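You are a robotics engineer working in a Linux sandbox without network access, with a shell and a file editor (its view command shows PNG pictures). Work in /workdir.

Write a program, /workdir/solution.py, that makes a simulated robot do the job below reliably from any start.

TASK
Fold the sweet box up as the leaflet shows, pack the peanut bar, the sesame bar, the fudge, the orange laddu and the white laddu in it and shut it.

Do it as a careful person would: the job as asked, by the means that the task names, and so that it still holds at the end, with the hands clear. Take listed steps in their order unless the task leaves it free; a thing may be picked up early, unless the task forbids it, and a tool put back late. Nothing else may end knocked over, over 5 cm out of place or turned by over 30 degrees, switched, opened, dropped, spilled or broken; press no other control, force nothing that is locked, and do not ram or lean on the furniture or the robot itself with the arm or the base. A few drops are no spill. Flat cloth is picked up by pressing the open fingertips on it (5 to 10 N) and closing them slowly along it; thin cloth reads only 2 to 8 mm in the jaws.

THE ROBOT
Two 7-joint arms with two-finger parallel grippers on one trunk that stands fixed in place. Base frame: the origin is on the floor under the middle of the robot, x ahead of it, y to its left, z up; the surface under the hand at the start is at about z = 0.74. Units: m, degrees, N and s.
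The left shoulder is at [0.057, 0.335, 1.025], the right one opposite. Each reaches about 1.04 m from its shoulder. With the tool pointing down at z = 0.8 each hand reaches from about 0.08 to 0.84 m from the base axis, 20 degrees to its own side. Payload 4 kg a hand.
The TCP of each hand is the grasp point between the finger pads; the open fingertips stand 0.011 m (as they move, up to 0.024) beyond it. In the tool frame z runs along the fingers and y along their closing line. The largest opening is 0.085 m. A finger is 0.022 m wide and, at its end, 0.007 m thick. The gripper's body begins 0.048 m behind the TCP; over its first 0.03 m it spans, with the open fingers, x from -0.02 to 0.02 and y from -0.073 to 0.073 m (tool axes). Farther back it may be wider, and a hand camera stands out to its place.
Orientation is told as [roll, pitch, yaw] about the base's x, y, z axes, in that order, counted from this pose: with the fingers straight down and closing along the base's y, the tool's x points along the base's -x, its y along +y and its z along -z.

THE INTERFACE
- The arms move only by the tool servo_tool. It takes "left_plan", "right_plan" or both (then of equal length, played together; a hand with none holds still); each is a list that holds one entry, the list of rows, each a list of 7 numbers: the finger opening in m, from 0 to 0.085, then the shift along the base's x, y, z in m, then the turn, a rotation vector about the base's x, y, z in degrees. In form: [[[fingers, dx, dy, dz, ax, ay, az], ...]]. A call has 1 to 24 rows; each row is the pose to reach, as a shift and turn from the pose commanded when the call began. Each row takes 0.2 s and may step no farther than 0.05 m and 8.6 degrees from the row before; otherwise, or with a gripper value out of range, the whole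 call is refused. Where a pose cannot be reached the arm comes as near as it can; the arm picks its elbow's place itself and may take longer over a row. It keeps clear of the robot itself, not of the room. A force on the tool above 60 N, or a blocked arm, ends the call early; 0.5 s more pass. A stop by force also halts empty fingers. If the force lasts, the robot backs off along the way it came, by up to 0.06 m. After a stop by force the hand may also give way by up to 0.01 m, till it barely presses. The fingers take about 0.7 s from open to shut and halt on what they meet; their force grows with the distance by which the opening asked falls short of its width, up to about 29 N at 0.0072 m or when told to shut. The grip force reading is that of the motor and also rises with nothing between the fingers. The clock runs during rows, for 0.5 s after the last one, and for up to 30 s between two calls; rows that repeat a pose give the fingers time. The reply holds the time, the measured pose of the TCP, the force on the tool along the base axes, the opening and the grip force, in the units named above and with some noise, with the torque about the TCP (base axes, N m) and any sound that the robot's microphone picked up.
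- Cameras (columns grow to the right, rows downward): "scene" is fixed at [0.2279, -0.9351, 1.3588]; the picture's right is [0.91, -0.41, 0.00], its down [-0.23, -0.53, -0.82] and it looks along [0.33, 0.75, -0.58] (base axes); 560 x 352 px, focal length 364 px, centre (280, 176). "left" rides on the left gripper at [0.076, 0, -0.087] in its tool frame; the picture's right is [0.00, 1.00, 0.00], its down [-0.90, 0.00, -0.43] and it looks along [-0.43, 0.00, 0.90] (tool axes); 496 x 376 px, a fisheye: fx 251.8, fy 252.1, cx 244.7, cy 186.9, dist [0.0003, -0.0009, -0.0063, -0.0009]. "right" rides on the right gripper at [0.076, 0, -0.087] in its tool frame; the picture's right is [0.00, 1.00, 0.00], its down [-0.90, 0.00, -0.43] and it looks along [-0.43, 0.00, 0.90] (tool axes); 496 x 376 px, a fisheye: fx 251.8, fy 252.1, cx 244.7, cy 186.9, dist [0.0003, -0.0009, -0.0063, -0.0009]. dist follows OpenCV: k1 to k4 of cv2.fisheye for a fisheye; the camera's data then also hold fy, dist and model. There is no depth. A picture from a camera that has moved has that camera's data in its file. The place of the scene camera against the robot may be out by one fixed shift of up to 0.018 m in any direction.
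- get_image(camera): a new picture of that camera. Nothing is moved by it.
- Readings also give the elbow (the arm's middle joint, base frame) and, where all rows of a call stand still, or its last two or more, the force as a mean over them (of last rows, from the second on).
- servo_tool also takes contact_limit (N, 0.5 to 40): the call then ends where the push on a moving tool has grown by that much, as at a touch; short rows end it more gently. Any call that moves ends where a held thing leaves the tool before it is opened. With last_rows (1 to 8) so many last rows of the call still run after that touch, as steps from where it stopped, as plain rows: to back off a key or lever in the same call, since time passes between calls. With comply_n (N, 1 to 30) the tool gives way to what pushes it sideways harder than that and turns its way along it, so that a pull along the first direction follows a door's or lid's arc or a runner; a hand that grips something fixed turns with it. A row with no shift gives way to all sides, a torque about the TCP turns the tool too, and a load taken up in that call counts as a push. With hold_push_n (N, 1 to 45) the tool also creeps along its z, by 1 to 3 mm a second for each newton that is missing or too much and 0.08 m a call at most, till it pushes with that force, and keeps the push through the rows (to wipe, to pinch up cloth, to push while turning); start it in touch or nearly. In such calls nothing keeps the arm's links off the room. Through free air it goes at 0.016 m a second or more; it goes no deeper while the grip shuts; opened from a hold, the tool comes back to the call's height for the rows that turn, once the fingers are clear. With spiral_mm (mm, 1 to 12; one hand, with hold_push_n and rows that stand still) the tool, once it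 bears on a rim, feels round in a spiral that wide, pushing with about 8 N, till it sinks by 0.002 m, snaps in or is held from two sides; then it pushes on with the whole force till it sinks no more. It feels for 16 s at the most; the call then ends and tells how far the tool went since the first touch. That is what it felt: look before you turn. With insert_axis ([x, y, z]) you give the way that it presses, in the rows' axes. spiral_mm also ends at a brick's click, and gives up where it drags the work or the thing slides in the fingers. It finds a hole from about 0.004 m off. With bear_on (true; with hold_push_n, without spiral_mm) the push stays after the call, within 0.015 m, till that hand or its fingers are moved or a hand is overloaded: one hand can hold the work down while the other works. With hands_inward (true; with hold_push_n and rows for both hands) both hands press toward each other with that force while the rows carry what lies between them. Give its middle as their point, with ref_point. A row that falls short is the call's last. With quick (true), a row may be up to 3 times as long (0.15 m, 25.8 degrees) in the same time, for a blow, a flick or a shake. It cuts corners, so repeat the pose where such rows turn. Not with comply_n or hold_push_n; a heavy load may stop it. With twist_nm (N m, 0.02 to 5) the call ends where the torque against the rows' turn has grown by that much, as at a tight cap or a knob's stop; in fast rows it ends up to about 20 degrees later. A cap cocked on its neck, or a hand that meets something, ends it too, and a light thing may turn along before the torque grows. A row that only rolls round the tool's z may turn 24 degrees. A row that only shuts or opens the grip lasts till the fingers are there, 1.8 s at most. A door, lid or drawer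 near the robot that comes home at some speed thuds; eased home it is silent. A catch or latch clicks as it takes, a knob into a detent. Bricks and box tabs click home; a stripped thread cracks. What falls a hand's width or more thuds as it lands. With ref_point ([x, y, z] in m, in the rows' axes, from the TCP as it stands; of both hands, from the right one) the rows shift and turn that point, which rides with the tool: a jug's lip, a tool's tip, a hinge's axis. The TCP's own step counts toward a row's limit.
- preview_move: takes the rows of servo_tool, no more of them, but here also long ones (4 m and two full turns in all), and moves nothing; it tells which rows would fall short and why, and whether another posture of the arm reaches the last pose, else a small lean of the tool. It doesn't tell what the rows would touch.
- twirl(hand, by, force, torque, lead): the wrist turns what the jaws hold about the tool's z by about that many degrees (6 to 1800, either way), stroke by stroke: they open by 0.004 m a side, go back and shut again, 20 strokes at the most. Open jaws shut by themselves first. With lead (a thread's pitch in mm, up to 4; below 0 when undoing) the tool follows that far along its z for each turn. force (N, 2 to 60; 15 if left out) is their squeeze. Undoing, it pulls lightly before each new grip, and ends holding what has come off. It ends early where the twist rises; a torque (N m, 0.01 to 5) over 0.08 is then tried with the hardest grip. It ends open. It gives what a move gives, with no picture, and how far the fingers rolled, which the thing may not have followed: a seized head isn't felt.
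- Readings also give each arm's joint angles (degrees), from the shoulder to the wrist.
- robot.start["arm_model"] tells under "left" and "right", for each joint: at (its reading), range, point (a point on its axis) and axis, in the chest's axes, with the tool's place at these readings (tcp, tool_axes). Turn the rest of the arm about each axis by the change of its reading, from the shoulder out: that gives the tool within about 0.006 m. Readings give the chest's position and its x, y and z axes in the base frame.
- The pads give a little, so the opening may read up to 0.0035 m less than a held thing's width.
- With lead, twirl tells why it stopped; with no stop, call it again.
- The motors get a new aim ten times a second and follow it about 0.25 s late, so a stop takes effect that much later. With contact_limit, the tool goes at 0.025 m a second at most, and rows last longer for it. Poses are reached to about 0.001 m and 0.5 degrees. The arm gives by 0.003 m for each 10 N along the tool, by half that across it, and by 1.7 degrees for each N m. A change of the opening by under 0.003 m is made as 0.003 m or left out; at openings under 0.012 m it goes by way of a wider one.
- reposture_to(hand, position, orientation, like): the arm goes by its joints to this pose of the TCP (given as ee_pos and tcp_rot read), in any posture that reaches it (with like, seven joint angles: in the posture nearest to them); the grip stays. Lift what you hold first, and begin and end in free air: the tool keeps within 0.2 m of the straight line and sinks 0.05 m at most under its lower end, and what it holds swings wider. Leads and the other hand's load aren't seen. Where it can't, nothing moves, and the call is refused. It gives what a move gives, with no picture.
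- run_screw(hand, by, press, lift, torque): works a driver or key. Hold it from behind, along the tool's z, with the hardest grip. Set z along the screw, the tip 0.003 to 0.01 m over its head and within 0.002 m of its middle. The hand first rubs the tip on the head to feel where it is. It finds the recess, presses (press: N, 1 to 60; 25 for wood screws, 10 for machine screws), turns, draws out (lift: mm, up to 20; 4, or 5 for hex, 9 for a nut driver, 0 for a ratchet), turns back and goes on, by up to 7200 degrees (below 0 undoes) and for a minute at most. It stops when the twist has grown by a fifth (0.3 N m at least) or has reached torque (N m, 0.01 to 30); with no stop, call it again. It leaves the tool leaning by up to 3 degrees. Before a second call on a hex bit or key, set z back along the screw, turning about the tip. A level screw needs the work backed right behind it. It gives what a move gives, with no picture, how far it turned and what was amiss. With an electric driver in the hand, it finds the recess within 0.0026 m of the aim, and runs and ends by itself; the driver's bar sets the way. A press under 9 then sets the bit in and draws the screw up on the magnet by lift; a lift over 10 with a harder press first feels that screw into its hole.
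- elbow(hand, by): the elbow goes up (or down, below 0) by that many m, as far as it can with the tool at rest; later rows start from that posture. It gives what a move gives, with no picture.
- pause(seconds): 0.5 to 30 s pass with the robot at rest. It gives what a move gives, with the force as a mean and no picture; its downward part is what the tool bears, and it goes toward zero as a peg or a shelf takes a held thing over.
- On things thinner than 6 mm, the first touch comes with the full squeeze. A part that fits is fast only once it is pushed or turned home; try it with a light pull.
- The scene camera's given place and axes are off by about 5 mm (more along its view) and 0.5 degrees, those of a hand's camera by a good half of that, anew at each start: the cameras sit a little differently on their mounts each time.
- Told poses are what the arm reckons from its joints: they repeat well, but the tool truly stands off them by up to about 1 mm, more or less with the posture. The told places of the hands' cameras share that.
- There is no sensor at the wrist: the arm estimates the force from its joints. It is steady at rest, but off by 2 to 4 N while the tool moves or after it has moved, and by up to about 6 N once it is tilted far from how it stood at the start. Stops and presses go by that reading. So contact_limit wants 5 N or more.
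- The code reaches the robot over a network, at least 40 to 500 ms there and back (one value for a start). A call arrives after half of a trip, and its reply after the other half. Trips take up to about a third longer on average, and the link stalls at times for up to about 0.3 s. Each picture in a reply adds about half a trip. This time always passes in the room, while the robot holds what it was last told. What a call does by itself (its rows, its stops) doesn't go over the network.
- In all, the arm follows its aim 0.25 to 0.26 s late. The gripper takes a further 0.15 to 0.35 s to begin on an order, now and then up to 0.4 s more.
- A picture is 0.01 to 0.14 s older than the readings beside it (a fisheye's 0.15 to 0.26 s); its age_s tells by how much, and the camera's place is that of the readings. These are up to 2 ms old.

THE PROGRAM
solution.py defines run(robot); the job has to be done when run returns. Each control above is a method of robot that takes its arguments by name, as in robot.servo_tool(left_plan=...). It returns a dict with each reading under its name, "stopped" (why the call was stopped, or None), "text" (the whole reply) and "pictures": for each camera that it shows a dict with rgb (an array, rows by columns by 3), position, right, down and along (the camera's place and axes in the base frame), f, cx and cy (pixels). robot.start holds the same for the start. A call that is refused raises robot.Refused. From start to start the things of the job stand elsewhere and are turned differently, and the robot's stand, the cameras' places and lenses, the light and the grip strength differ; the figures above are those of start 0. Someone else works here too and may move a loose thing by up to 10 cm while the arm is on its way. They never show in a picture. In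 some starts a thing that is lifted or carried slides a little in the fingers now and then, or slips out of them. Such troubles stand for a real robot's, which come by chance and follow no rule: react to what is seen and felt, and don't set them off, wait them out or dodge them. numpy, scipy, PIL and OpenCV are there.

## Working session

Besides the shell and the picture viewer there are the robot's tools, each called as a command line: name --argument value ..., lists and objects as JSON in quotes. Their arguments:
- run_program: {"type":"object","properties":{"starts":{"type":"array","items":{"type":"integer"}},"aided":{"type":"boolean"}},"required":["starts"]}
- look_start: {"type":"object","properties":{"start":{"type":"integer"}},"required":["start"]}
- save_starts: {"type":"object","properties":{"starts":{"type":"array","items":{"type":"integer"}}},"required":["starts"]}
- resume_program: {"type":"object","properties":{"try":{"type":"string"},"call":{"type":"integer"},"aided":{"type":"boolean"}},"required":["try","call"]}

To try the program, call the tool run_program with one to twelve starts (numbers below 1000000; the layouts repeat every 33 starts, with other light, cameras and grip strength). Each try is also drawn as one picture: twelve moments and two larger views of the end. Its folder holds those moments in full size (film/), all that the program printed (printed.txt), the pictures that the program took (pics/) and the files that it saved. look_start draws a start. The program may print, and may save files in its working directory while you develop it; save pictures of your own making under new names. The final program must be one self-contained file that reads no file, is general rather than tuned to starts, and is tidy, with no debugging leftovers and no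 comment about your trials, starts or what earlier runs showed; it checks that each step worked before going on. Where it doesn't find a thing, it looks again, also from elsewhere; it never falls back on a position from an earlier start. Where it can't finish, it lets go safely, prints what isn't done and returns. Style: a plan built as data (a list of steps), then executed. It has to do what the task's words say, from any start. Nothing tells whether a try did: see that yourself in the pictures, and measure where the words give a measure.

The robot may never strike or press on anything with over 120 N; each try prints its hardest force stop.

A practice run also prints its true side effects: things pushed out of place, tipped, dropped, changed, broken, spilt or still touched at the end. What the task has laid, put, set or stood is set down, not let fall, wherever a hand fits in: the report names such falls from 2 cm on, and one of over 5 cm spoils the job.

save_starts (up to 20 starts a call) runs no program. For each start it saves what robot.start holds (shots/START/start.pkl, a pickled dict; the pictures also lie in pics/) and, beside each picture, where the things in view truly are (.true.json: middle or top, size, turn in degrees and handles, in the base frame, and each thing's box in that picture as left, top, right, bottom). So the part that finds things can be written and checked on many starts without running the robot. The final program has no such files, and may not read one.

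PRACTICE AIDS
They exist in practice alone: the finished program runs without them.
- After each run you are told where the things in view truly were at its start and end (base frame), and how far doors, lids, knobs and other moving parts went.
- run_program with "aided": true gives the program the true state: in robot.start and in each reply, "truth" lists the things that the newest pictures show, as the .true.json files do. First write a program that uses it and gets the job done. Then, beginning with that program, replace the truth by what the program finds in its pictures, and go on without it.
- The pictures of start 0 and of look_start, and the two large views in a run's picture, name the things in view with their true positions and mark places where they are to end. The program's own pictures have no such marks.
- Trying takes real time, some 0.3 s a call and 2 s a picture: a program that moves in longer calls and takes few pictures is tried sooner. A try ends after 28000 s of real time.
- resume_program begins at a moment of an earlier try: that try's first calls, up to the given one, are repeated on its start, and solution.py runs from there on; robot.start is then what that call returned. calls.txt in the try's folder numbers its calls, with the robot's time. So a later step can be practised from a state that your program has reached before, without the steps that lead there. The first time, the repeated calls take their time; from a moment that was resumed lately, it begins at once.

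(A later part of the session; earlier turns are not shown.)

```bash
cd /workdir && cat src/e_job.py
```

```text
# ----------------------------------------------------------------- the job

TRAVEL_Z = 90
MAP_XS, MAP_YS = np.arange(250.0, 950.0, 4), np.arange(-650.0, 520.0, 4)


class Bench:
    """The hands and eyes at the table: moving, looking and holding the box down."""

    def __init__(self, robot):
        self.robot = robot
        self.arms = Arms(robot)
        self.box = Box()
        self.gain = {}
        self.errors = {hand: np.zeros(8) for hand in HANDS}
        self.holding = None
        self.table_edge = None
        self.work_place = None

    def move(self, step=42, **paths):
        """Moves the hands through poses of the table frame."""
        stopped = self.arms.move(paths, step)
        require(not stopped, f"a move was stopped: {stopped}")

    def go(self, step=42, **paths):
        """Moves the hands through poses of the box frame."""
        self.move(step, **{hand: [self.box.to_table(q) for q in path] for hand, path in paths.items()})

    def travel(self, height=TRAVEL_Z, **goals):
        """Takes the hands up, across and down to poses of the table frame, round each other if need be."""
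        if self.holding and self.holding.hand in goals:
            self.holding = None
        aim = self.arms.aim
        enough = min(25, gap_between(**aim), gap_between(**{**aim, **goals})) - 3
        routes = []
        for aside in (0, 60, 120, 200):
            paths = {}
            for hand, goal in goals.items():
                up, down = (at_height(q, max(q[2], height)) for q in (aim[hand], goal))
                detour = [shifted(q, y=aside * np.sign(SHOULDER[hand][1])) for q in (up, down) if aside]
                paths[hand] = [up, *detour, down, goal]
            routes.append((min(gap_between(**{**aim, **row}) for row in self.arms.rows(paths, 20)), paths))
            if routes[-1][0] >= enough:
                break
        self.move(**max(routes, key=lambda route: route[0])[1])

    def over(self, height=TRAVEL_Z, **goals):
        """Takes the hands up, across and down to poses of the box frame."""
        self.travel(height, **{hand: self.box.to_table(q) for hand, q in goals.items()})

    def tip(self, hand):
        return self.box.from_table(self.arms.measured(hand))

    def felt(self, hand):
        force = self.arms.force(hand)
        return np.r_[turned(force[:2], -self.box.place[2]), force[2]]

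    def picture(self, hand):
        return self.robot.get_image(camera=hand)["pictures"][hand]

    def view(self, hand):
        return View(hand, self.picture(hand), self.gain[hand], self.errors[hand])

    def fits(self, views, unknown):
        box = self.box
        for reaches_mm in ((20, 8), (35, 20, 12, 8)):
            box.fit(views, reaches_mm, {})
            for name, (low, high) in unknown.items():
                box.scan(views, name, low, high)
            count, share = box.fit(views, (5, 3), {name: 2.0 for name in CREASES if box.angle[name]})
            if count >= 40 and share > 0.6:
                break
        return count >= 40 and share > 0.45

    def look(self, *hands, unknown=None):
        """Measures the box anew; `unknown` gives the ranges of the creases that may have changed."""
        require(self.fits([self.view(hand) for hand in hands], unknown or {}), "the box isn't where it was")

    def find_box(self):
        """Looks for the box from above, and from other places if it isn't seen."""
        x, y = min(self.box.place[0], 600), self.box.place[1]
        angles = dict(self.box.angle)
        unknown = {name: (min(angle - 45, 0), 96) for name, angle in angles.items() if angle}
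        for height, aside in ((290, 0), (290, 70), (380, -70)):
            self.travel(left=eye_over(x - 40, max(y + 130, -100) + aside, height, 180),
                        right=eye_over(x - 40, min(y - 170, -200) + aside, height, -180))
            views = [self.view(hand) for hand in HANDS]
            if aside:
                self.box.angle.update(angles)
                self.box.search(views)
            if self.fits(views, unknown):
                return
        raise Trouble("the box isn't to be seen")

    def hold(self, hold, **others):
        """Presses the box down with one hand; the other one goes to its pose meanwhile."""
        hand = hold.hand
        if self.holding is hold:
            self.over(**others)
        else:
            self.over(**{hand: shifted(hold.pose, z=9)}, **others)
            self.go(8, **{hand: [shifted(hold.pose, z=-hold.force / 1.5)]})
        for _ in range(2):
            excess = self.arms.force(hand) - (0, 0, hold.force)
            if np.linalg.norm(excess) < 3.5:
                break
            aim, tip = self.arms.aim[hand], self.arms.measured(hand)
            give = aim[:3] + np.clip(excess / 1.6, -12, 12) - tip[:3]
            give *= min(1, MOST_GIVE / np.linalg.norm(give))
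            self.move(5, **{hand: [np.r_[tip[:3] + give, aim[3:]]]})
        require(self.arms.force(hand)[2] > 12 and self.tip(hand)[2] < hold.pose[2] + 5, "the box isn't held down")
        self.holding = hold

    def let_go(self):
        """Opens the fingers a little and draws both hands up and away."""
        self.holding = None
        here = {hand: self.arms.measured(hand) for hand in HANDS}
        loose = {hand: shifted(q, opening=min(q[6] + 16, OPEN)) for hand, q in here.items()}
        self.arms.move({hand: [q] * 3 + [shifted(q, *(-70 * tool_axes(q)[:, 2] * (q[2] < 260)))]
                        for hand, q in loose.items()}, 15)


class Folder(Bench):
    """The steps that fold and shut the box."""

    def prise(self, name):
        """Starts the fold of a flat panel: one hand tips the box up and backs it, the other takes the rim."""
        edge, out = EDGES[name], PANELS[name].out
        hand, helper, prop, stroke = edge.hand, edge.hold.hand, edge.prop, edge.prop.stroke

        def pads(spots):
            return [pad_at(name, np.array([edge.length - inward, z]), lean, stroke.opening) for inward, z, lean in spots]

        def pinch(share, push=0, opening=0):
            q = on_wall(prop, self.box.angle[prop.wall] - share * prop.tilt, opening)
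            return shifted(q, *(push * out), share * prop.lift)

        above, loose = pads([(-14, 80, 8)])[0], pinch(0, opening=40)
        self.over(**{hand: above, helper: shifted(loose, z=60)})
        self.look(*HANDS)
        self.go(25, **{helper: [loose] * 2 + [pinch(0)] * 3})
        require(1 < self.tip(helper)[6] < 12, f"the {prop.wall} isn't between the fingers")
        if prop.lift < 0:
            self.box.place = np.array([self.table_edge + 52, self.box.place[1], 0])
        self.go(18, **{helper: [pinch(0), pinch(1)], hand: [above]})
        self.go(20, **{hand: pads(stroke.enter)})
        self.go(16, **{hand: pads(stroke.bend), helper: [pinch(1, 9), pinch(1, 9), pinch(0, 9)]})
        self.go(16, **{hand: pads(stroke.leave), helper: [pinch(0)]})
        self.box.place = np.array([self.work_place[0], self.box.place[1], 0])
        self.go(18, **{helper: [pinch(0)] * 2 + [loose] * 4 + [shifted(loose, z=60)] * 2, hand: pads(stroke.leave[-1:])})
        self.look(*HANDS, unknown={name: (0, 60)})

    def fold_up(self, name, fold):
        """Turns a panel up to this angle with the other hand holding the box, and lets it spring back."""
        edge, out = EDGES[name], PANELS[name].out
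        if edge.prop and edge.length * sin(self.box.angle[name]) < 8:
            self.prise(name)
        hand, above = edge.hand, pad_at(name, np.array([edge.length + 12, 70]), 4)
        self.hold(edge.hold, **{hand: above})
        self.look(*HANDS)
        require(not edge.prop or edge.length * sin(self.box.angle[name]) > 6, f"the {name} stays flat")
        path = [pad_behind(name, a) for a in sweep(self.box.angle[name] - 3, 90, 15)]
        self.go(25, **{hand: [shifted(path[0], *(26 * out), z) for z in (50, 0)]})
        self.go(edge.length / 2, **{hand: [path[0]] + path})
        if fold > 90:
            self.box.angle[name] = 85.0
            self.look(*HANDS, unknown={name: (-21, 96)})
            require(self.box.angle[name] > 45, f"the {name} slipped off the finger")
            self.go(edge.length / 5, **{hand: [pad_behind(name, a) for a in sweep(90, fold, 11)]})
        goal, onward, extra = pad_behind(name, fold), np.r_[-out * sin(fold), cos(fold)], 0
        for _ in range(3 if fold > 150 else 0):
            short = (goal - self.tip(hand))[:3] @ onward
            if short < 2 or extra >= MOST_GIVE:
                break
            extra = min(extra + 2 * short, MOST_GIVE)
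            self.go(6, **{hand: [shifted(goal, *(extra * onward))]})
        back = [pad_behind(name, a) for a in sweep(fold, rest_angle(fold) - 15, 20)]
        self.go(16, **{hand: back + [shifted(back[-1], *(12 * out), 10)]})
        self.go(**{hand: [shifted(back[-1], *(12 * out), 55)] * 2})
        self.box.angle[name] = rest_angle(fold)

    def raise_panel(self, name, fold, least):
        """Folds a panel so far over that it stays up at `least` degrees."""
        unknown = {name: (0, 105), **{ear: (-66, 30) for ear in family(name)[1:]}}
        for extra in (0, 6):
            if self.box.angle[name] < least:
                self.fold_up(name, fold + extra)
                self.look(*HANDS, unknown=unknown)
        require(self.box.angle[name] >= least, f"the {name} doesn't stay up")

    def turn_ear(self, name, hold, yaw, lean, fold, least):
        """Sweeps an ear inward, so far that it stays at `least` degrees."""
        hand = "left" if hold.hand == "right" else "right"
        self.hold(hold, **{hand: at_height(behind_ear(name, self.box.angle[name] - 20, yaw, lean), TRAVEL_Z)})
        self.look(*HANDS, unknown={name: (-66, 96)})
        path = [behind_ear(name, a, yaw, lean) for a in sweep(self.box.angle[name] - 20, fold, 15)]
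        self.go(25, **{hand: [at_height(path[0], 70), path[0]]})
        self.go(14, **{hand: path[1:]})
        back = [behind_ear(name, a, yaw, lean) for a in sweep(fold, rest_angle(fold) - 20, 25)]
        self.go(25, **{hand: back[1:] + [at_height(back[-1], TRAVEL_Z)] * 2})
        self.box.angle[name] = rest_angle(fold)
        self.look(*HANDS, unknown={name: (-66, 105)})
        require(self.box.angle[name] >= least, f"the {name} doesn't stay in")

    def raise_front(self):
        self.prise("front wall")
        require(self.box.angle["front wall"] > 25, "the front wall stays flat")

    def roll_in(self):
        """Stands the front wall up, rolls the inner wall over the ears, squeezes it to its slots
        and presses it down until both tabs have clicked."""
        first = max(self.box.angle["front wall"] - 14, 20)
        self.hold(RIGHT_ON_FLOOR, left=shifted(behind_front(first), y=10, z=60))
        self.look(*HANDS)
        self.arms.clicks = 0
        self.go(18, left=[behind_front(a) for a in sweep(first, 90, 10)])
        self.go(7, left=[rolling(a) for a in sweep(15, 90, 15)])
        self.go(4, left=[rolling(a) for a in sweep(105, 165, 15)])
        self.go(3, left=[astride_front(*squeeze) for squeeze in ((85, 11, 26), (88, 12, 18), (91, 13, 10))])
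        for z in (14, 17, 20):
            self.go(3, left=[astride_front(93.5, z, 0)] * 6)
            if self.tip("left")[6] < 10.2:
                break
        require(7.5 < self.tip("left")[6] < 11, "the inner wall didn't reach its slots")
        press = pose(-66, 86, 56, 0, (-20, 0))
        self.go(4, left=[astride_front(93.5, 2, 0)])
        self.over(right=shifted(press, z=18))
        for deeper in (8, 13, 18, 22):
            if self.arms.clicks < 2:
                self.go(6, right=[shifted(press, z=-deeper)] * 2)
        self.over(right=pose(-40, -60, 110, -45, (0, -10)))
        self.go(25, left=[astride_front(93.5, 14, 32)] * 4 + [astride_front(93.5, TRAVEL_Z, 32)])
        self.box.angle.update({name: 89.0 for name in CREASES if "side" in name or "front" in name})
        self.box.angle.update({"wall top": 85.0, "inner wall": 95.0})
        self.look(*HANDS, unknown={"front wall": (30, 93)})
        require(self.arms.clicks and self.box.angle["front wall"] > 75, "the tabs don't hold")

    def raise_back(self):
        """Takes the flap and swings the back wall upright, so that it stays off the table."""
        self.hold(LEFT_ON_FLOOR, right=on_flap(0, 55, -60, 45))
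        self.look(*HANDS, unknown={"back wall": (0, 45), "flap": (15, 90)})
        back, flap = max(self.box.angle["back wall"], 0), self.box.angle["flap"] + 6
        self.go(25, right=[on_flap(back, flap, -30, 40), on_flap(back, flap, 17, 40)] + [on_flap(back, flap, 18, 0)] * 3)
        require(1.5 < self.tip("right")[6] < 6, "the flap isn't between the fingers")
        self.go(25, right=[on_flap(a, np.interp(a, (0, 90), (flap, 42)), 18, 0) for a in sweep(back, 96, 6)])
        self.go(25, right=[on_flap(a, 45, 18, 0) for a in sweep(90, 42, 6)])
        self.go(right=[on_flap(42, 45, 18, 45)] * 4 + [on_flap(42, 45, -30, 45)] * 2)
        self.box.angle["back wall"] = 24.0
        self.look(*HANDS, unknown={"back wall": (0, 60), "lid": (-12, 30), "flap": (15, 90)})
        require(self.lid_slope() > 15, "the back wall has sunk back to the table")

    def lid_slope(self):
        """How steeply the open lid's end stands over the back wall's foot."""
        y, z = along_lid(self.box.angle["back wall"], self.box.angle["lid"], LID_LENGTH)
        return np.degrees(np.arctan2(z, -WALL_Y - y))

    def gape(self):
        return 180 - self.box.angle["back wall"] - self.box.angle["lid"]

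    def shut_lid(self):
        """Swings the lid over against the left hand as a stop, tucks the flap in and presses it home."""
        stop = pose(0, 107, 38, 90, (0, 45), 60)
        self.over(200, right=pose(0, -420, 200, -180, (0, -25)))
        self.over(left=shifted(stop, y=20, z=40))
        self.look(*HANDS, unknown={"back wall": (0, 60), "lid": (-12, 30)})
        slope = self.lid_slope()
        under = behind_lid(slope, 0, 165, 60, gap=16)
        self.go(left=[shifted(stop, y=10), stop], right=[shifted(under, y=-70, z=20), under])
        self.go(25, right=[behind_lid(a, 0, np.interp(a, (40, 90), (165, 140)), np.interp(a, (40, 90), (60, 55)),
                                      gap=np.interp(a, (slope, slope + 20), (10, 0))) for a in sweep(slope, 90, 6)]
                + [behind_lid(90, a, 140, 55) for a in (8, 16, 24, 30)])
        self.go(12, right=[behind_lid(90, 30 + 10 * k, 140 - 55 * k, 55, min(1, 1.5 * k) * OPEN)
                           for k in sweep(0.1, 1, 0.1)] + [astride_lid(45)] * 2)
        self.box.angle.update({"back wall": 90.0, "lid": 43.0})
        self.look("left")
        self.go(10, right=[astride_lid(gape) for gape in sweep(45, 24, 5)])
        self.go(left=[pose(0, 160, 70, 90, (0, 40), 40), before_flap(160, 105), before_flap(135, 105)])
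        self.box.angle["lid"] = 65.0
        self.look("left", unknown={"lid": (45, 90), "flap": (15, 90)})
        self.go(8, left=[before_flap(116, 103), before_flap(103, 88), before_flap(91, 74, 5)])
        self.go(6, left=[before_flap(84, 58.5, 12)], right=[astride_lid(19)])
        self.go(6, right=[astride_lid(gape) for gape in (15, 12, 9)])
        self.go(10, left=[before_flap(115, 59, 12), before_flap(125, 105), before_flap(125, 105)])
        self.box.angle.update({"lid": 82.0, "flap": 95.0})
        self.look("left", unknown={"lid": (60, 93), "flap": (15, 99)})
        require(self.box.angle["flap"] > 75 and self.gape() < 13, "the flap isn't inside")
        self.go(left=[before_flap(72, 100)], right=[astride_lid(7)])
        stopped = self.arms.move({"left": [self.box.to_table(before_flap(72, 51))]}, 8, contact_limit=14)
        require(not stopped, "the lid doesn't go down")
        self.go(20, left=[before_flap(72, 100)], right=[shifted(astride_lid(7), y=-30, z=45)])
        self.over(left=eye_over(0, 130, 230, 180), right=eye_over(0, -190, 230, -180))
        self.box.angle.update({"lid": 90.0, "flap": 90.0})
        self.look(*HANDS, unknown={"lid": (45, 93)})
        require(self.gape() < 4, "the lid has come up again")
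```

```bash
cd /workdir && cat src/f_pack.py
```

```text
class Job(Folder):
    """The steps that survey the table, lay the work out and pack the sweets."""

    def __init__(self, robot):
        super().__init__(robot)
        self.sweets = {}
        self.packed = []
        self.bare = None

    def calibrate(self):
        """Finds the blank, and takes both cameras' errors from views of it from all round."""
        self.arms.get_ready()
        pictures = {hand: [self.picture(hand)] for hand in HANDS}

        def views():
            self.gain = {hand: colour_gain(hand, pictures[hand]) for hand in HANDS}
            return [View(hand, picture, self.gain[hand], self.errors[hand])
                    for hand in HANDS for picture in pictures[hand]]

        self.box.search(views())
        spots = {}
        for hand, y in (("left", 130), ("right", -220)):
            away = self.box.to_table(pose(0, y, 0))[:2] - SHOULDER[hand][:2]
            spots[hand] = SHOULDER[hand][:2] + away * min(1, 650 / np.linalg.norm(away))
        spots["right"][1] = min(spots["right"][1], spots["left"][1] - 300)
        for yaw, z in ((0, 90), (90, 210), (180, 80)):
            self.travel(z, left=pose(*spots["left"], z, yaw, opening=OPEN),
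                        right=pose(*spots["right"], z, -yaw, opening=OPEN))
            for hand in HANDS:
                pictures[hand].append(self.picture(hand))
        seen = views()
        self.box.search(seen)
        self.box.fit(seen, (25, 12), {})
        _, share = self.box.fit(seen, (10, 6, 3, 2), {}, self.errors)
        require(share > 0.6, "the blank isn't to be seen")

    def others(self, *names):
        """All sweets but these, as sure sightings."""
        return [(1.0, other, place) for other, place in self.sweets.items() if other not in names]

    def find_sweets(self):
        """Looks the table over until all sweets that aren't packed are found. Returns the views."""
        wanted = [name for name in SWEETS if name not in self.packed]
        views, found = [], self.others(*wanted)
        for x, y in ((540, 190), (730, 190), (540, 20), (560, 350), (780, 320), (700, 0), (450, 150)):
            self.travel(left=eye_over(x, y, 340, 180))
            views.append(self.view("left"))
            found += [seen for name in wanted for seen in sightings(views[-1], name, (x + 60, y), 270)
                      if seen[2][0] > self.table_edge]
            places = sort_out(found)
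            if len(views) > 1 and len(places) == len(SWEETS):
                self.sweets = places
                return views
        raise Trouble("not found: " + ", ".join(name for name in wanted if name not in places))

    def survey(self):
        """Finds the table's near edge, the sweets and the bare wood between them."""
        self.travel(left=eye_over(540, 190, 340, 180), right=eye_over(420, -300, 340, -180))
        views = [self.view(hand) for hand in HANDS]

        def seen(layer):
            return np.max([sample(layer(view) * view.clear, view.project(grid(MAP_XS, MAP_YS, 0)))
                           for view in views], axis=0) > 0.5

        wood = seen(lambda view: view.wood)
        other = seen(lambda view: 1 - view.card) & ~wood
        balance = (other.astype(int) - wood)[MAP_XS < 620][:, MAP_YS < 350].sum(axis=1)
        self.table_edge = MAP_XS[np.argmax(np.cumsum(balance))]
        views += self.find_sweets()
        self.bare = cv2.medianBlur(seen(lambda view: view.wood).astype(np.uint8), 5)
        x = min(self.table_edge + 108, 585)
        rightmost = SHOULDER["left"][1] - 60 - np.sqrt(712 ** 2 - (x - SHOULDER["left"][0]) ** 2)
        places = [np.array([x, y, 0]) for y in sweep(-200, rightmost, 10)]
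        self.work_place = min(places, key=lambda place: len(self.in_the_way(place)))

    def way_to(self, goal):
        """The blank's places as it slides to the goal, turning about its middle."""
        middle = np.array([0, -80])
        start, end = (np.r_[placed(middle, place), place[2]] for place in (self.box.place, goal))
        count = int(np.max(np.abs(end - start) / (18, 18, 4))) + 2
        return [np.r_[placed(-middle, place), place[2]] for place in np.linspace(start, end, count)]

    def distance_to_work(self, goal):
        """A map of the distance to where the blank will slide and be folded."""
        free = np.ones(self.bare.shape, np.uint8)
        blank = [panel.outline for panel in PANELS.values()]
        finger = rectangle(22, 22) + (EDGES["front wall"].offset, 218)
        for outlines, place, margin in [(blank, place, 1) for place in self.way_to(goal)[1:]] + [(blank + [finger], goal, 10)]:
            for outline in outlines:
                corners = np.int32(np.round((placed(outline, place) - (MAP_XS[0], MAP_YS[0]))[:, ::-1] / 4))
                cv2.fillPoly(free, [corners], 0)
                cv2.polylines(free, [corners], True, 0, margin)
        return 4 * cv2.distanceTransform(free, cv2.DIST_L2, 5)

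    def distance_to_tray(self):
        """A map of the distance to the tray and its open lid."""
        x, y = np.moveaxis(self.box.local(grid(MAP_XS, MAP_YS, 0)[..., :2]), -1, 0)
        return np.maximum(np.abs(x), y) - WALL_Y - 20

    def in_the_way(self, goal):
        distance = self.distance_to_work(goal)
        return [name for name, place in self.sweets.items() if np.min(sample(
            distance, (top_points(name, place)[None, :, 1::-1] - (MAP_YS[0], MAP_XS[0])) / 4, 99)) < 1]

    def free_spots(self, name, allowed):
        """Spots of bare table for a sweet, the nearest first."""
        radius = np.linalg.norm(footprint(name, np.zeros(3)), axis=1).max()
        spots = grid(MAP_XS, MAP_YS, 0)[..., :2]
        room = np.minimum(4 * cv2.distanceTransform(self.bare, cv2.DIST_L2, 5), allowed)
        for other, place in self.sweets.items():
            if other != name:
                room = np.minimum(room, np.linalg.norm(spots - place[:2], axis=2) - SWEETS[other].length / 2)
        room[np.linalg.norm(spots - SHOULDER["left"][:2], axis=2) > 690] = 0
        cost = np.linalg.norm(spots - self.sweets[name][:2], axis=2) + 8 * np.maximum(radius + 30 - room, 0)
        usable = room > radius + 8
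        require(usable.any(), f"there is no room for the {name}")
        return spots[usable][np.argsort(cost[usable])]

    def set_aside(self, name, allowed):
        """Moves a sweet to a free spot within easy reach, first turning one that lies crosswise far off."""
        for _ in range(4):
            self.find_again(name)
            spot = self.free_spots(name, allowed)[0]
            radial = bearing(spot - SHOULDER["left"][:2])
            grasp = self.choose_grasp(name, [np.r_[spot, radial + turn] for turn in (90, 45, 135, 0)], 0)
            if grasp:
                return self.carry(name, grasp)
            self.nudge(name)
        raise Trouble(f"the fingers don't get at the {name}")

    def make_room(self):
        for _ in SWEETS:
            for name in self.in_the_way(self.work_place)[:1]:
                self.set_aside(name, self.distance_to_work(self.work_place))

    def lay_straight(self):
        """Slides the blank to the work place under both hands' fingertips, which slip a little."""
        for attempt in range(6):
            presses = {"left": pose(0, 60, 9, 112, (-12, 30)), "right": pose(0, -230, 3, -225)}
            for q in presses.values():
                q[0] = np.clip(self.table_edge + 45 - self.box.to_table(q)[0], 0, 70)
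            self.over(**{hand: at_height(q, TRAVEL_Z) for hand, q in presses.items()})
            views = [self.view(hand) for hand in HANDS]
            if attempt:
                self.box.search(views)
            require(self.fits(views, {}), "the blank isn't where it was")
            if np.all(np.abs(self.box.place - self.work_place) < (13, 12, 4.5)):
                return
            self.go(**{hand: [shifted(q, z=8)] for hand, q in presses.items()})
            self.go(6, **{hand: [shifted(q, z=-6)] for hand, q in presses.items()})
            paths, overturn = {}, (0, 0, 0.15 * (self.work_place - self.box.place)[2])
            for hand, q in presses.items():
                path = [Box(place).to_table(shifted(q, z=-6)) for place in self.way_to(self.work_place + overturn)]
                way = (path[-1] - path[0])[:2]
                slip = way * (0.08 + 4 / max(np.linalg.norm(way), 4))
                paths[hand] = [shifted(q, *(slip * k / (len(path) - 1))) for k, q in enumerate(path)]
            self.move(**paths)
            self.box.place = self.work_place.copy()
        raise Trouble("the blank doesn't slide into place")

    def draw_near(self):
        """Takes the tray by its front wall and draws it toward the sweets, where both hands reach the lid."""
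        self.over(left=astride_front(93.3, 75, 35))
        self.look(*HANDS)
        tops = np.concatenate([top_points(name, place) for name, place in self.sweets.items()])
        ahead = tops[np.abs(tops[:, 0] - self.work_place[0]) < 115, 1]
        self.go(25, left=[astride_front(93.3, 25, 35)] + [astride_front(93.3, 25, 7)] * 4)
        require(7.5 < self.tip("left")[6] < 12, "the front wall isn't between the fingers")
        self.box.place = np.array([min(self.work_place[0], self.table_edge + 95), np.min(ahead - 140, initial=-100), 0])
        self.go(15, left=[astride_front(93.3, 25, 7)])
        self.go(25, left=[astride_front(93.3, 25, 35)] * 3 + [astride_front(93.3, TRAVEL_Z, 35)] * 2)
        self.look(*HANDS)

    def find_again(self, name):
        """Looks at a sweet from close above, following it if it has been moved."""
        for _ in range(4):
            last = self.sweets[name]
            yaw = 180 + bearing(last - SHOULDER["left"])
            eyes = [eye_over(*(last[:2] + short * heading(yaw)), 200, yaw, tilt)
                    for short, tilt in ((-25, 10), (0, 25), (20, 35), (50, 45), (120, 45))]
            self.travel(left=next((q for q in eyes if reaches("left", q)), eyes[-1]))
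            place = sort_out(self.others(name) + sightings(self.view("left"), name, last, 130)).get(name)
            if place is None:
                self.find_sweets()
                continue
            self.sweets[name] = place
            if np.linalg.norm((place - last)[:2]) < 25:
                return
        raise Trouble(f"the {name} isn't to be seen")

    def sees(self, name, place, height, within):
        """Whether the left hand's camera sees the sweet so high over this place."""
        view = self.view("left")
        view.at[2] -= height
        return any(score > 0.42 and np.linalg.norm((seen - place)[:2]) < within
                   for score, _, seen in sightings(view, name, place, within))

    def obstacles(self, name):
        """The top points of the box and of the other sweets."""
        rim = self.box.folded(RIM_PANEL, np.c_[RIM_POINT, np.full(len(RIM_POINT), CARD)])
        return np.concatenate([rim] + [top_points(other, place) for _, other, place in self.others(name)])

    def nudge(self, name):
        """Draws one end of a sweet toward the left shoulder."""
        sweet, place = SWEETS[name], self.sweets[name]
        yaw = 180 + bearing(place - SHOULDER["left"])
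        ends = placed([(0, side * (sweet.length - sweet.width) * 0.7) for side in (-1, 1)], place)
        hooks = [pose(*(end - (26 + 0.65 * lean) * heading(yaw)), 12, yaw, lean * heading(yaw))
                 for lean in (25, 35, 50) for end in ends]
        hook = max(hooks, key=lambda q: (reaches("left", q), min(room_around(q, self.obstacles(name)), 20)))
        drawn = shifted(hook, *(62 * heading(yaw)))
        self.travel(left=shifted(hook, z=36))
        require(not self.arms.move({"left": [hook, drawn]}, 10, contact_limit=9), f"the {name} doesn't slide")
        self.move(20, left=[shifted(drawn, *(-8 * heading(yaw)), 36)])

    def choose_grasp(self, name, goals, floor):
        """The best poses in which the left hand takes a sweet and sets it down at the first goal that it can."""
        sweet, place, obstacles = SWEETS[name], self.sweets[name], self.obstacles(name)
        toward = SHOULDER["left"][:2] - place[:2]
        low, sways = (10 if sweet.shape == "ball" else 6), ((0,) if sweet.shape == "square" else (0, 10))
        picks = []
        for turn, tilt, sway, spare in itertools.product(
                range(0, 360, SYMMETRY[sweet.shape]), sweep(-50, 50, 12.5), sways, (20, 10)):
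            yaw, z = (place[2] + 90 + turn + 15) % 360 - 15, low + FINGER_HALF_WIDTH * abs(sin(tilt))
            across = heading(yaw + 90) * np.sign(toward @ heading(yaw + 90))
            pick = pose(*place[:2], z + sway / 4, yaw, tilt * heading(yaw) + sway * across, sweet.width + spare)
            if wrist_turns("left", pick) and reaches("left", pick, shifted(pick, z=70)):
                room = min(room_around(pick, obstacles), 12)
                if room > 2:
                    picks.append((abs(tilt) + 5 * sway - spare - 6 * room, tilt, pick))
        for goal in goals:
            options = []
            for tilt, flip in itertools.product({tilt for _, tilt, _ in picks}, (90, 270)):
                yaw, z = (goal[2] + flip + 15) % 360 - 15, floor + low + FINGER_HALF_WIDTH * abs(sin(tilt))
                put = pose(*goal[:2], z, yaw, tilt * heading(yaw), sweet.width + 6)
                if wrist_turns("left", put) and reaches("left", put, shifted(put, z=70)) and room_around(put, obstacles) > 2:
                    options += [(cost + 0.08 * (abs(pick[3] - self.arms.aim["left"][3]) + abs(yaw - pick[3])), pick, put)
                                for cost, pick_tilt, pick in picks if pick_tilt == tilt]
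            if options:
                return Grasp(*min(options, key=lambda option: option[0])[1:], goal)
        return None

    def close_on(self, sweet, pick):
        """Closes the fingers until they just bear on a sweet. Returns the opening asked."""
        for squeeze in SQUEEZES[sweet.shape]:
            self.move(left=[pick] * 2 + [shifted(pick, opening=sweet.width - squeeze)] * 4)
            if 0.9 < self.arms.grip_force("left") < 8:
                break
        return sweet.width - squeeze

    def carry(self, name, grasp):
        """Picks a sweet up, carries it no higher than need be and sets it down."""
        pick, put, goal = grasp
        sweet = SWEETS[name]
        self.travel(left=shifted(pick, z=36))
        require(self.sees(name, self.sweets[name], 0, 6), f"the {name} has been moved")
        require(not self.arms.move({"left": [pick]}, 12, contact_limit=8), f"the fingers came down on the {name}")
        grip, hover, path = self.close_on(sweet, pick), sweet.height - 3, []
        for q in np.linspace(pick, put, int(np.linalg.norm((put - pick)[:2]) / 30) + 2):
            over_wall = np.abs(self.box.local(q[:2])).max() < WALL_Y + sweet.length / 2 + 50
            path.append(shifted(q, z=64 if over_wall and self.box.angle["front wall"] else 42, opening=grip))
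        path = [path[0], *path, path[-1], shifted(put, z=hover, opening=grip)]
        require(not self.arms.move({"left": path}, 35, carrying=True), f"the {name} slipped out")
        require(self.sees(name, goal, hover, 10), f"the {name} isn't between the fingers")
        self.sweets[name] = goal
        self.arms.move({"left": [shifted(put, z=0.5, opening=grip)]}, 12, carrying=True, contact_limit=8)
        down = shifted(self.arms.aim["left"], opening=put[6])
        self.move(25, left=[down] * 3 + [at_height(down, 60), shifted(at_height(down, TRAVEL_Z), opening=OPEN)])
        require(self.sees(name, goal, 0, 10), f"the {name} doesn't lie where it was put")

    def is_inside(self, name):
        """Whether a sweet lies in the tray, clear of where the wings and the flap come down."""
        outline = self.box.local(footprint(name, self.sweets[name]))
        return np.all((outline > (-82, -89)) & (outline < (82, 80)))

    def free_slots(self, name):
        """Places in the tray that are clear of the other sweets, the sweet's own first."""
        own = np.array(SWEETS[name].slot, float)
        slots = [own + way for way in itertools.product(range(-108, 109, 6), range(-108, 109, 6), (0, 90))]
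        taken = np.concatenate([[(0, 0, 0)]] + [top_points(other, at) for _, other, at in self.others(name)])[:, :2]
        for slot in sorted(slots, key=lambda slot: np.linalg.norm((slot - own) / (1, 1, 2))):
            goal = np.r_[placed(slot[:2], self.box.place), slot[2] + self.box.place[2]]
            apart = np.abs(turned(taken - goal[:2], -goal[2])) - (SWEETS[name].width / 2, SWEETS[name].length / 2)
            if np.all(np.abs(footprint(name, slot) + (0, 4)) < (76, 79)) and apart.max(axis=1).min() > 5:
                yield goal

    def pack(self, name):
        """Lays a sweet in the tray; one that lies awkwardly is first set down nearer."""
        self.over(left=eye_over(10, 40, 200, 160, 15))
        self.look(*HANDS)
        self.find_again(name)
        if not self.is_inside(name):
            grasp = self.choose_grasp(name, itertools.islice(self.free_slots(name), 9), CARD)
            if not grasp:
                self.set_aside(name, self.distance_to_tray())
                self.find_again(name)
                grasp = self.choose_grasp(name, self.free_slots(name), CARD)
            require(grasp, f"the fingers don't get at the {name}")
            self.carry(name, grasp)
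        self.packed.append(name)


Step = namedtuple("Step", "what action arguments", defaults=[()])
PLAN = [
    Step("find the blank", Job.calibrate),
    Step("find the sweets", Job.survey),
    Step("clear the work place", Job.make_room),
    Step("lay the blank straight", Job.lay_straight),
    Step("fold the near side up", Job.raise_panel, ("near side", 160, 78)),
    Step("fold the far side up", Job.raise_panel, ("far side", 160, 78)),
    Step("turn the near front ear in", Job.turn_ear, ("near front ear", RIGHT_ON_FLOOR, 180, (0, 10), 135, 50)),
    Step("turn the far front ear in", Job.turn_ear, ("far front ear", RIGHT_ON_FLOOR, 180, (-9, 12), 135, 50)),
    Step("fold the front wall up", Job.raise_front),
    Step("roll the inner wall in", Job.roll_in),
    Step("turn the near back ear in", Job.turn_ear, ("near back ear", LEFT_ON_FLOOR, -180, (0, -10), 180, 82)),
    Step("turn the far back ear in", Job.turn_ear, ("far back ear", LEFT_ON_FLOOR, -180, (0, -10), 180, 82)),
    Step("draw the tray nearer", Job.draw_near),
    Step("crease the near wing", Job.raise_panel, ("near wing", 172, 80)),
    Step("crease the far wing", Job.raise_panel, ("far wing", 172, 80)),
    Step("crease the flap", Job.raise_panel, ("flap", 108, 38)),
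    Step("fold the back wall up", Job.raise_back),
    *(Step("pack the " + name, Job.pack, (name,)) for name in SWEETS),
    Step("shut the lid", Job.shut_lid),
]
ATTEMPTS = 4


def carry_out(job, step):
    """Tries a step until its checks pass, letting go and looking anew in between."""
    for attempt in range(ATTEMPTS):
        try:
            if attempt and job.gain:
                job.find_box()
            step.action(job, *step.arguments)
            return True
        except (Trouble, job.robot.Refused) as trouble:
            print(f"{step.what}: {trouble}")
            job.let_go()
    return False


def run(robot):
    job = Job(robot)
    for number, step in enumerate(PLAN):
        if not carry_out(job, step):
            print("Not done: " + "; ".join(rest.what for rest in PLAN[number:]))
            return
    print("The box is folded, packed and shut.")
```

```bash
cd /workdir && cat src/b_box.py
```

```text
# ------------------------------------------------------------- the cameras

WOOD = np.array([128.0, 88.0, 70.0], np.float32)
# A camera's errors: shift (3), turn (3), zoom in percent, and how far bright edges spread in pixels.
CAMERA_DOUBT = np.array([3.0, 3.0, 4.0, 0.4, 0.4, 0.4, 0.6, 0.5])


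def sample(image, pixels, outside=0):
    pixels = np.asarray(pixels, np.float32)
    return cv2.remap(image, pixels[..., 0], pixels[..., 1], cv2.INTER_LINEAR, borderValue=outside)


def disc(radius):
    return cv2.getStructuringElement(cv2.MORPH_ELLIPSE, (2 * radius + 1,) * 2)


def grid(xs, ys, z):
    return np.stack(np.broadcast_arrays(xs[:, None], ys[None, :], float(z)), -1)


class View:
    """A picture of a hand's fisheye camera, its colours balanced on the table's wood."""

    def __init__(self, hand, picture, gain, errors):
        self.hand = hand
        self.picture = picture
        self.correct(errors)
        self.rgb = picture["rgb"].astype(np.float32) * gain
        red, green, blue = cv2.split(cv2.GaussianBlur(self.rgb, (0, 0), 0.7))
        self.yellowness = green - blue
        self.card = ((green - blue > 0.33 * green + 8) & (green < 1.1 * red)).astype(np.float32)
        smooth = cv2.morphologyEx(self.yellowness, cv2.MORPH_CLOSE, disc(6))
        seam = (self.yellowness < 0.65 * smooth) * cv2.morphologyEx(self.card, cv2.MORPH_CLOSE, disc(6))
        self.cut = self.card + 8 * cv2.GaussianBlur(seam, (0, 0), 2.5)
        self.wood = ((red > 1.17 * green) & (red < 1.9 * green) & (blue > 0.62 * green)
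                     & (red > 50) & (green < 165)).astype(np.float32)
        black = ((red < 1.3 * blue + 4) & (red < 75)).astype(np.uint8)
        black = cv2.dilate(cv2.morphologyEx(black, cv2.MORPH_OPEN, disc(3)), disc(4))
        self.clear = 1 - black.astype(np.float32)

    def correct(self, errors):
        picture = self.picture
        axes = np.array([picture["right"], picture["down"], picture["along"]])
        self.at = 1000 * np.array(picture["position"]) - TABLE_ORIGIN + errors[:3] @ axes
        self.axes = rotation(errors[3:6]) @ axes
        self.focal = np.array([picture["f"], picture["fy"]]) * (1 + errors[6] / 100)
        self.centre = np.array([picture["cx"], picture["cy"]])
        self.spread = errors[7]

    def distortion(self, angle):
        return np.polyval([*self.picture["dist"][::-1], 1], angle ** 2)

    def project(self, points):
        seen = (points - self.at) @ self.axes.T
        aside = np.hypot(seen[..., 0], seen[..., 1]) + 1e-9
        angle = np.minimum(np.arctan2(aside, seen[..., 2]), 1.5)
        return seen[..., :2] * (angle * self.distortion(angle) / aside)[..., None] * self.focal + self.centre

    def rays(self, pixels):
        flat = (pixels - self.centre) / self.focal
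        radius = np.linalg.norm(flat, axis=1) + 1e-9
        angle = radius
        for _ in range(4):
            angle = radius / self.distortion(np.minimum(angle, 1.5))
        return np.c_[flat * (np.sin(angle) / radius)[:, None], np.cos(angle)] @ self.axes


def colour_gain(hand, pictures):
    """The factors that give the table the same colour in every camera and light."""
    colours = []
    for picture in pictures:
        view = View(hand, picture, np.ones(3, np.float32), np.zeros(8))
        pixels = view.project(grid(sweep(530, 760, 6), sweep(-650, 380, 6), 0))
        colours.append(sample(view.rgb, pixels)[np.linalg.norm(pixels - view.centre, axis=-1) < 220])
    colours = np.concatenate(colours)
    red, green, blue = colours.T
    wood = (red > 1.15 * green) & (red > 60) & (blue > 0.55 * green)
    require(wood.sum() > 100, "the table isn't in view")
    return WOOD / np.median(colours[wood], axis=0)


# ----------------------------------------------------------------- the box

CARD = 3.0
SIDE_X, EAR_Y, WALL_Y = 91.5, 93.3, 96.6
WALL_HEIGHT, LID_LENGTH, FLAP_LENGTH = 51.0, 183.0, 42.0

# A panel of the flat blank hangs on its parent by a crease through `hinge`, and lies toward `out`.
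Panel = namedtuple("Panel", "parent hinge out outline")


def mirrored(outline, sx=-1, sy=1):
    return [(sx * x, sy * y) for x, y in outline]


def symmetric(half):
    return half + mirrored(half)[::-1]


def make_panels():
    side = [(91.5, -93.3), (142.7, -93.3), (142.7, 93.3), (91.5, 93.3)]
    ear = [(94.5, 93.3), (140.5, 93.3), (140.5, 133), (130, 152.5), (94.5, 152.5)]
    wing = [(86.8, -155), (96, -158), (106, -166), (117, -181), (128, -201), (128, -307), (86.8, -323)]
    inner = [(89, 154.3), (86.5, 202.5), (67, 202.5), (64, 205.5), (35, 205.5), (32, 202.5)]
    panels = {
        "floor": (None, (0, 0), (1, 0), symmetric([(91.5, -96.6), (91.5, 96.6)])),
        "front wall": ("floor", (0, 96.6), (0, 1), symmetric([(92.5, 96.6), (92.5, 147.6)])),
        "wall top": ("front wall", (0, 147.6), (0, 1), symmetric([(89, 147.6), (89, 154.3)])),
        "inner wall": ("wall top", (0, 154.3), (0, 1), symmetric(inner)),
        "back wall": ("floor", (0, -96.6), (0, -1), symmetric([(90.5, -96.6), (90.5, -147.5)])),
        "lid": ("back wall", (0, -147.5), (0, -1), symmetric([(86.8, -147.5), (86.8, -330.5)])),
        "flap": ("lid", (0, -330.5), (0, -1), symmetric([(81, -330.5), (69, -372.5)])),
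    }
    for end, sx in (("near", -1), ("far", 1)):
        panels[end + " side"] = ("floor", (sx * 91.5, 0), (sx, 0), mirrored(side, sx))
        panels[end + " front ear"] = (end + " side", (0, 93.3), (0, 1), mirrored(ear, sx))
        panels[end + " back ear"] = (end + " side", (0, -93.3), (0, -1), mirrored(ear, sx, -1))
        panels[end + " wing"] = ("lid", (sx * 86.8, 0), (sx, 0), mirrored(wing, sx))
    return {name: Panel(parent, *(np.array(part, float) for part in parts))
            for name, (parent, *parts) in panels.items()}


PANELS = make_panels()
NAMES = list(PANELS)
CREASES = NAMES[1:]
NOTHING, CUT_EDGE = -1, -2
MAP_CORNER, MAP_SCALE = np.array([-150.0, -380.0]), 3


def make_panel_map():
    """A raster of the flat blank that holds each panel's number."""
    raster = np.full((300 * MAP_SCALE, 592 * MAP_SCALE), NOTHING, np.int16)
    for number, panel in enumerate(PANELS.values()):
        corners = (panel.outline - MAP_CORNER)[:, ::-1] * MAP_SCALE
        cv2.fillPoly(raster, [corners.astype(np.int32)], number)
    return raster


def make_rim():
    """Points along the panels' outlines: panel number, place and outward normal."""
    rim = []
    for number, panel in enumerate(PANELS.values()):
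        sense = np.sign(cv2.contourArea(panel.outline.astype(np.float32), True))
        for a, b in zip(panel.outline, np.roll(panel.outline, -1, 0)):
            length = np.linalg.norm(b - a)
            along = (b - a) / length
            if length > 9:
                rim += [(number, *(a + s * along), *turned(along, -90 * sense)) for s in sweep(4, length - 4, 6)]
    rim = np.array(rim)
    return rim[:, 0].astype(int), rim[:, 1:3], rim[:, 3:5]


PANEL_MAP = make_panel_map()
RIM_PANEL, RIM_POINT, RIM_NORMAL = make_rim()


def family(name):
    """A panel and all that hangs on it."""
    return [name] + [n for child in NAMES if PANELS[child].parent == name for n in family(child)]


class Box:
    """Where the box lies and how far each crease is folded, kept up to date from pictures."""

    def __init__(self, place=(0, 0, 0)):
        self.place = np.array(place, float)
        self.angle = dict.fromkeys(CREASES, 0.0)

    def to_table(self, q):
        yaw = self.place[2]
        return np.r_[turned(q[:2], yaw) + self.place[:2], q[2], q[3] + yaw, turned(q[4:6], yaw), q[6]]

    def from_table(self, q):
        yaw = self.place[2]
        return np.r_[self.local(q[:2]), q[2], q[3] - yaw, turned(q[4:6], -yaw), q[6]]

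    def local(self, points):
        return turned(points - self.place[:2], -self.place[2])

    def frames(self):
        """For each panel, the turn and shift that take the flat blank to the table frame."""
        turns, shifts = [rotation((0, 0, self.place[2]))], [np.r_[self.place[:2], 0]]
        for name in CREASES:
            parent, hinge, out, _ = PANELS[name]
            number = NAMES.index(parent)
            fold = rotation(np.array([out[1], -out[0], 0]) * self.angle[name])
            pivot = np.array([*hinge, CARD / 2])
            turns.append(turns[number] @ fold)
            shifts.append(turns[number] @ (pivot - fold @ pivot) + shifts[number])
        return np.array(turns), np.array(shifts)

    def folded(self, numbers, points):
        turns, shifts = self.frames()
        return np.einsum("nij,nj->ni", turns[numbers], points) + shifts[numbers]

    def corners(self, name):
        outline = PANELS[name].outline
        return self.folded([NAMES.index(name)] * len(outline), np.c_[outline, np.full(len(outline), CARD)])

    def cast(self, view, rays, names=NAMES):
        """What each ray meets first (a panel's number, CUT_EDGE or NOTHING), and how far off."""
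        met, depth = np.full(len(rays), NOTHING), np.full(len(rays), np.inf)
        turns, shifts = self.frames()
        for number in map(NAMES.index, names):
            eye, ways = (view.at - shifts[number]) @ turns[number], rays @ turns[number]
            near = CARD if eye[2] > CARD / 2 else 0
            for level, what in ((near, number), (CARD - near, CUT_EDGE)):
                far = (level - eye[2]) / (ways[:, 2] + 1e-12)
                cell = (eye[:2] + far[:, None] * ways[:, :2] - MAP_CORNER) * MAP_SCALE
                cell = np.clip(cell, 0, np.array(PANEL_MAP.shape) - 1).astype(int)
                hit = (PANEL_MAP[cell[:, 0], cell[:, 1]] == number) & (far > 0) & (far < depth)
                met[hit], depth[hit] = what, far[hit]
        return met, depth

    def search(self, views):
        """Finds the box roughly, anywhere on the table, by its footprint."""
        cell = 6
        xs, ys = np.arange(0, 1250, cell), np.arange(-950, 750, cell)
        votes, count = 0, 0
        for view in views:
            pixels = view.project(grid(xs, ys, CARD))
            clear = sample(view.clear, pixels)
            votes, count = votes + clear * (2 * sample(view.card, pixels) - 1), count + clear
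        evidence = (votes / np.maximum(count, 1)).astype(np.float32)
        half, found = 390 // cell, []
        for yaw in range(-180, 180, 3):
            self.place = np.array([0.0, 0.0, yaw])
            shape = np.zeros((2 * half + 1,) * 2, np.float32)
            for name in NAMES:
                cv2.fillPoly(shape, [np.int32(np.round(self.corners(name)[:, 1::-1] / cell + half))], 1)
            scores = cv2.matchTemplate(evidence + 0.4 * np.abs(evidence), shape, cv2.TM_CCORR)
            _, score, _, (column, row) = cv2.minMaxLoc(scores)
            found.append((score, xs[row + half], ys[column + half], yaw))
        self.place = np.array(max(found)[1:], float)

    def scan(self, views, name, low, high):
        """Sets one crease to the angle at which the box looks most like the pictures."""
        moving, angles = family(name), sweep(low, high, 3)
        swept = []
        for self.angle[name] in angles[::3]:
            swept += [self.corners(n) for n in moving]
        scores = np.zeros(len(angles))
        for view in views:
            area = np.zeros(view.clear.shape, np.uint8)
            cv2.fillConvexPoly(area, cv2.convexHull(np.int32(view.project(np.concatenate(swept)))), 1)
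            rows, columns = np.nonzero(cv2.dilate(area, disc(6)) * view.clear)
            every = len(rows) // 6000 + 1
            rows, columns = rows[::every], columns[::every]
            rays, votes = view.rays(np.c_[columns, rows]), 2 * view.card[rows, columns] - 1
            rest, rest_depth = self.cast(view, rays, [n for n in NAMES if n not in moving])
            for k, self.angle[name] in enumerate(angles):
                met, depth = self.cast(view, rays, moving)
                met = np.where(depth < rest_depth, met, rest)
                scores[k] += every * (votes[met >= 0].sum() + view.cut[rows, columns][met == CUT_EDGE].sum())
        self.angle[name] = angles[np.argmax(scores)]

    def match_edges(self, view, reach):
        """Pairs the rim points in sight with yellow edges at most `reach` off; also counts the former."""
        turns, shifts = self.frames()
        above = np.einsum("ni,ni->n", view.at - shifts, turns[:, :, 2]) > CARD / 2
        flat = np.c_[RIM_POINT, CARD * above[RIM_PANEL]]
        points = self.folded(RIM_PANEL, flat)
        pixels = view.project(points)
        along, outward = (view.project(self.folded(RIM_PANEL, flat + np.c_[way, np.zeros(len(way))])) - pixels
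                          for way in (turned(RIM_NORMAL, 90), RIM_NORMAL))
        normals = turned(along, 90) / (np.linalg.norm(along, axis=1, keepdims=True) + 1e-9)
        normals *= np.sign(np.sum(normals * outward, axis=1, keepdims=True))
        keep = sample(view.clear, pixels[None])[0] > 0.99
        for offset in (-3, 1.5, 3.5):
            met, _ = self.cast(view, view.rays(pixels + offset * normals))
            keep &= met == RIM_PANEL if offset < 0 else met < 0
        keep[0] |= not keep.any()
        numbers, flat, pixels, normals = RIM_PANEL[keep], flat[keep], pixels[keep], normals[keep]
        scale = view.focal[0] / np.linalg.norm(points[keep] - view.at, axis=1)
        limit = np.clip(reach * scale, 2, 60)[:, None]
        offsets = np.arange(-int(limit.max()) - 4, int(limit.max()) + 5)
        lines = pixels[:, None] + offsets[None, :, None] * normals[:, None]
        profile, card = sample(view.yellowness, lines), sample(view.card, lines)
        inner, outer = np.roll(profile, 3, 1), np.roll(profile, -3, 1)
        drop = np.roll(profile, 1, 1) - np.roll(profile, -1, 1)
        before, after = np.roll(drop, 1, 1), np.roll(drop, -1, 1)
        edge = ((drop >= before) & (drop > after) & (drop > 0.2 * inner) & (outer < 0.55 * inner)
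                & (np.roll(card, 3, 1) > 0.5) & (sample(view.clear, lines) > 0.99) & (np.abs(offsets) <= limit))
        best = np.arange(len(edge)), np.argmin(np.where(edge, np.abs(offsets), 999), axis=1)
        fine = (after - before)[best] / (2 * np.maximum((2 * drop - before - after)[best], 1e-6))
        seen = pixels + (offsets[best[1]] + fine)[:, None] * normals
        return [part[edge[best]] for part in (numbers, flat, seen, normals, scale)], len(numbers)

    def fit(self, views, reaches_mm, doubt, errors=None):
        """Fits the place, the creases in `doubt` and, if given, the cameras' errors to the edges seen.

        Returns how many rim points lie on an edge, and their share of those in sight.
        """
        hands = list(errors or ())
        prior = np.r_[self.place, [self.angle[name] for name in doubt], np.zeros(8 * len(hands))]
        spread = np.r_[30, 30, 10, list(doubt.values()), np.tile(CAMERA_DOUBT, len(hands))]

        def misses(x):
            values = prior + x * spread
            self.place = values[:3]
            self.angle.update(zip(doubt, values[3:]))
            if errors:
                errors.update(zip(hands, values[3 + len(doubt):].reshape(-1, 8)))
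                for view in views:
                    view.correct(errors[view.hand])
            turns, shifts = self.frames()
            parts = []
            for view, (numbers, flat, seen, normals, scale) in zip(views, matches):
                pixels = view.project(np.einsum("nij,nj->ni", turns[numbers], flat) + shifts[numbers])
                parts.append((np.sum((pixels - seen) * normals, axis=1) + view.spread) / np.hypot(0.4, 0.4 * scale))
            return np.concatenate(parts)

        def costs(x, slack):
            miss = misses(x) / slack
            return np.r_[np.sign(miss) * np.sqrt(np.log1p(miss ** 2)), 2 * x]

        x = np.zeros(len(prior))
        for reach in reaches_mm:
            matches, counts = zip(*(self.match_edges(view, reach) for view in views))
            x = least_squares(costs, x, args=(max(1, reach / 2),), max_nfev=6, ftol=1e-3).x
            good = np.sum(np.abs(misses(x)) < 2.5)
        return good, good / sum(counts)
```

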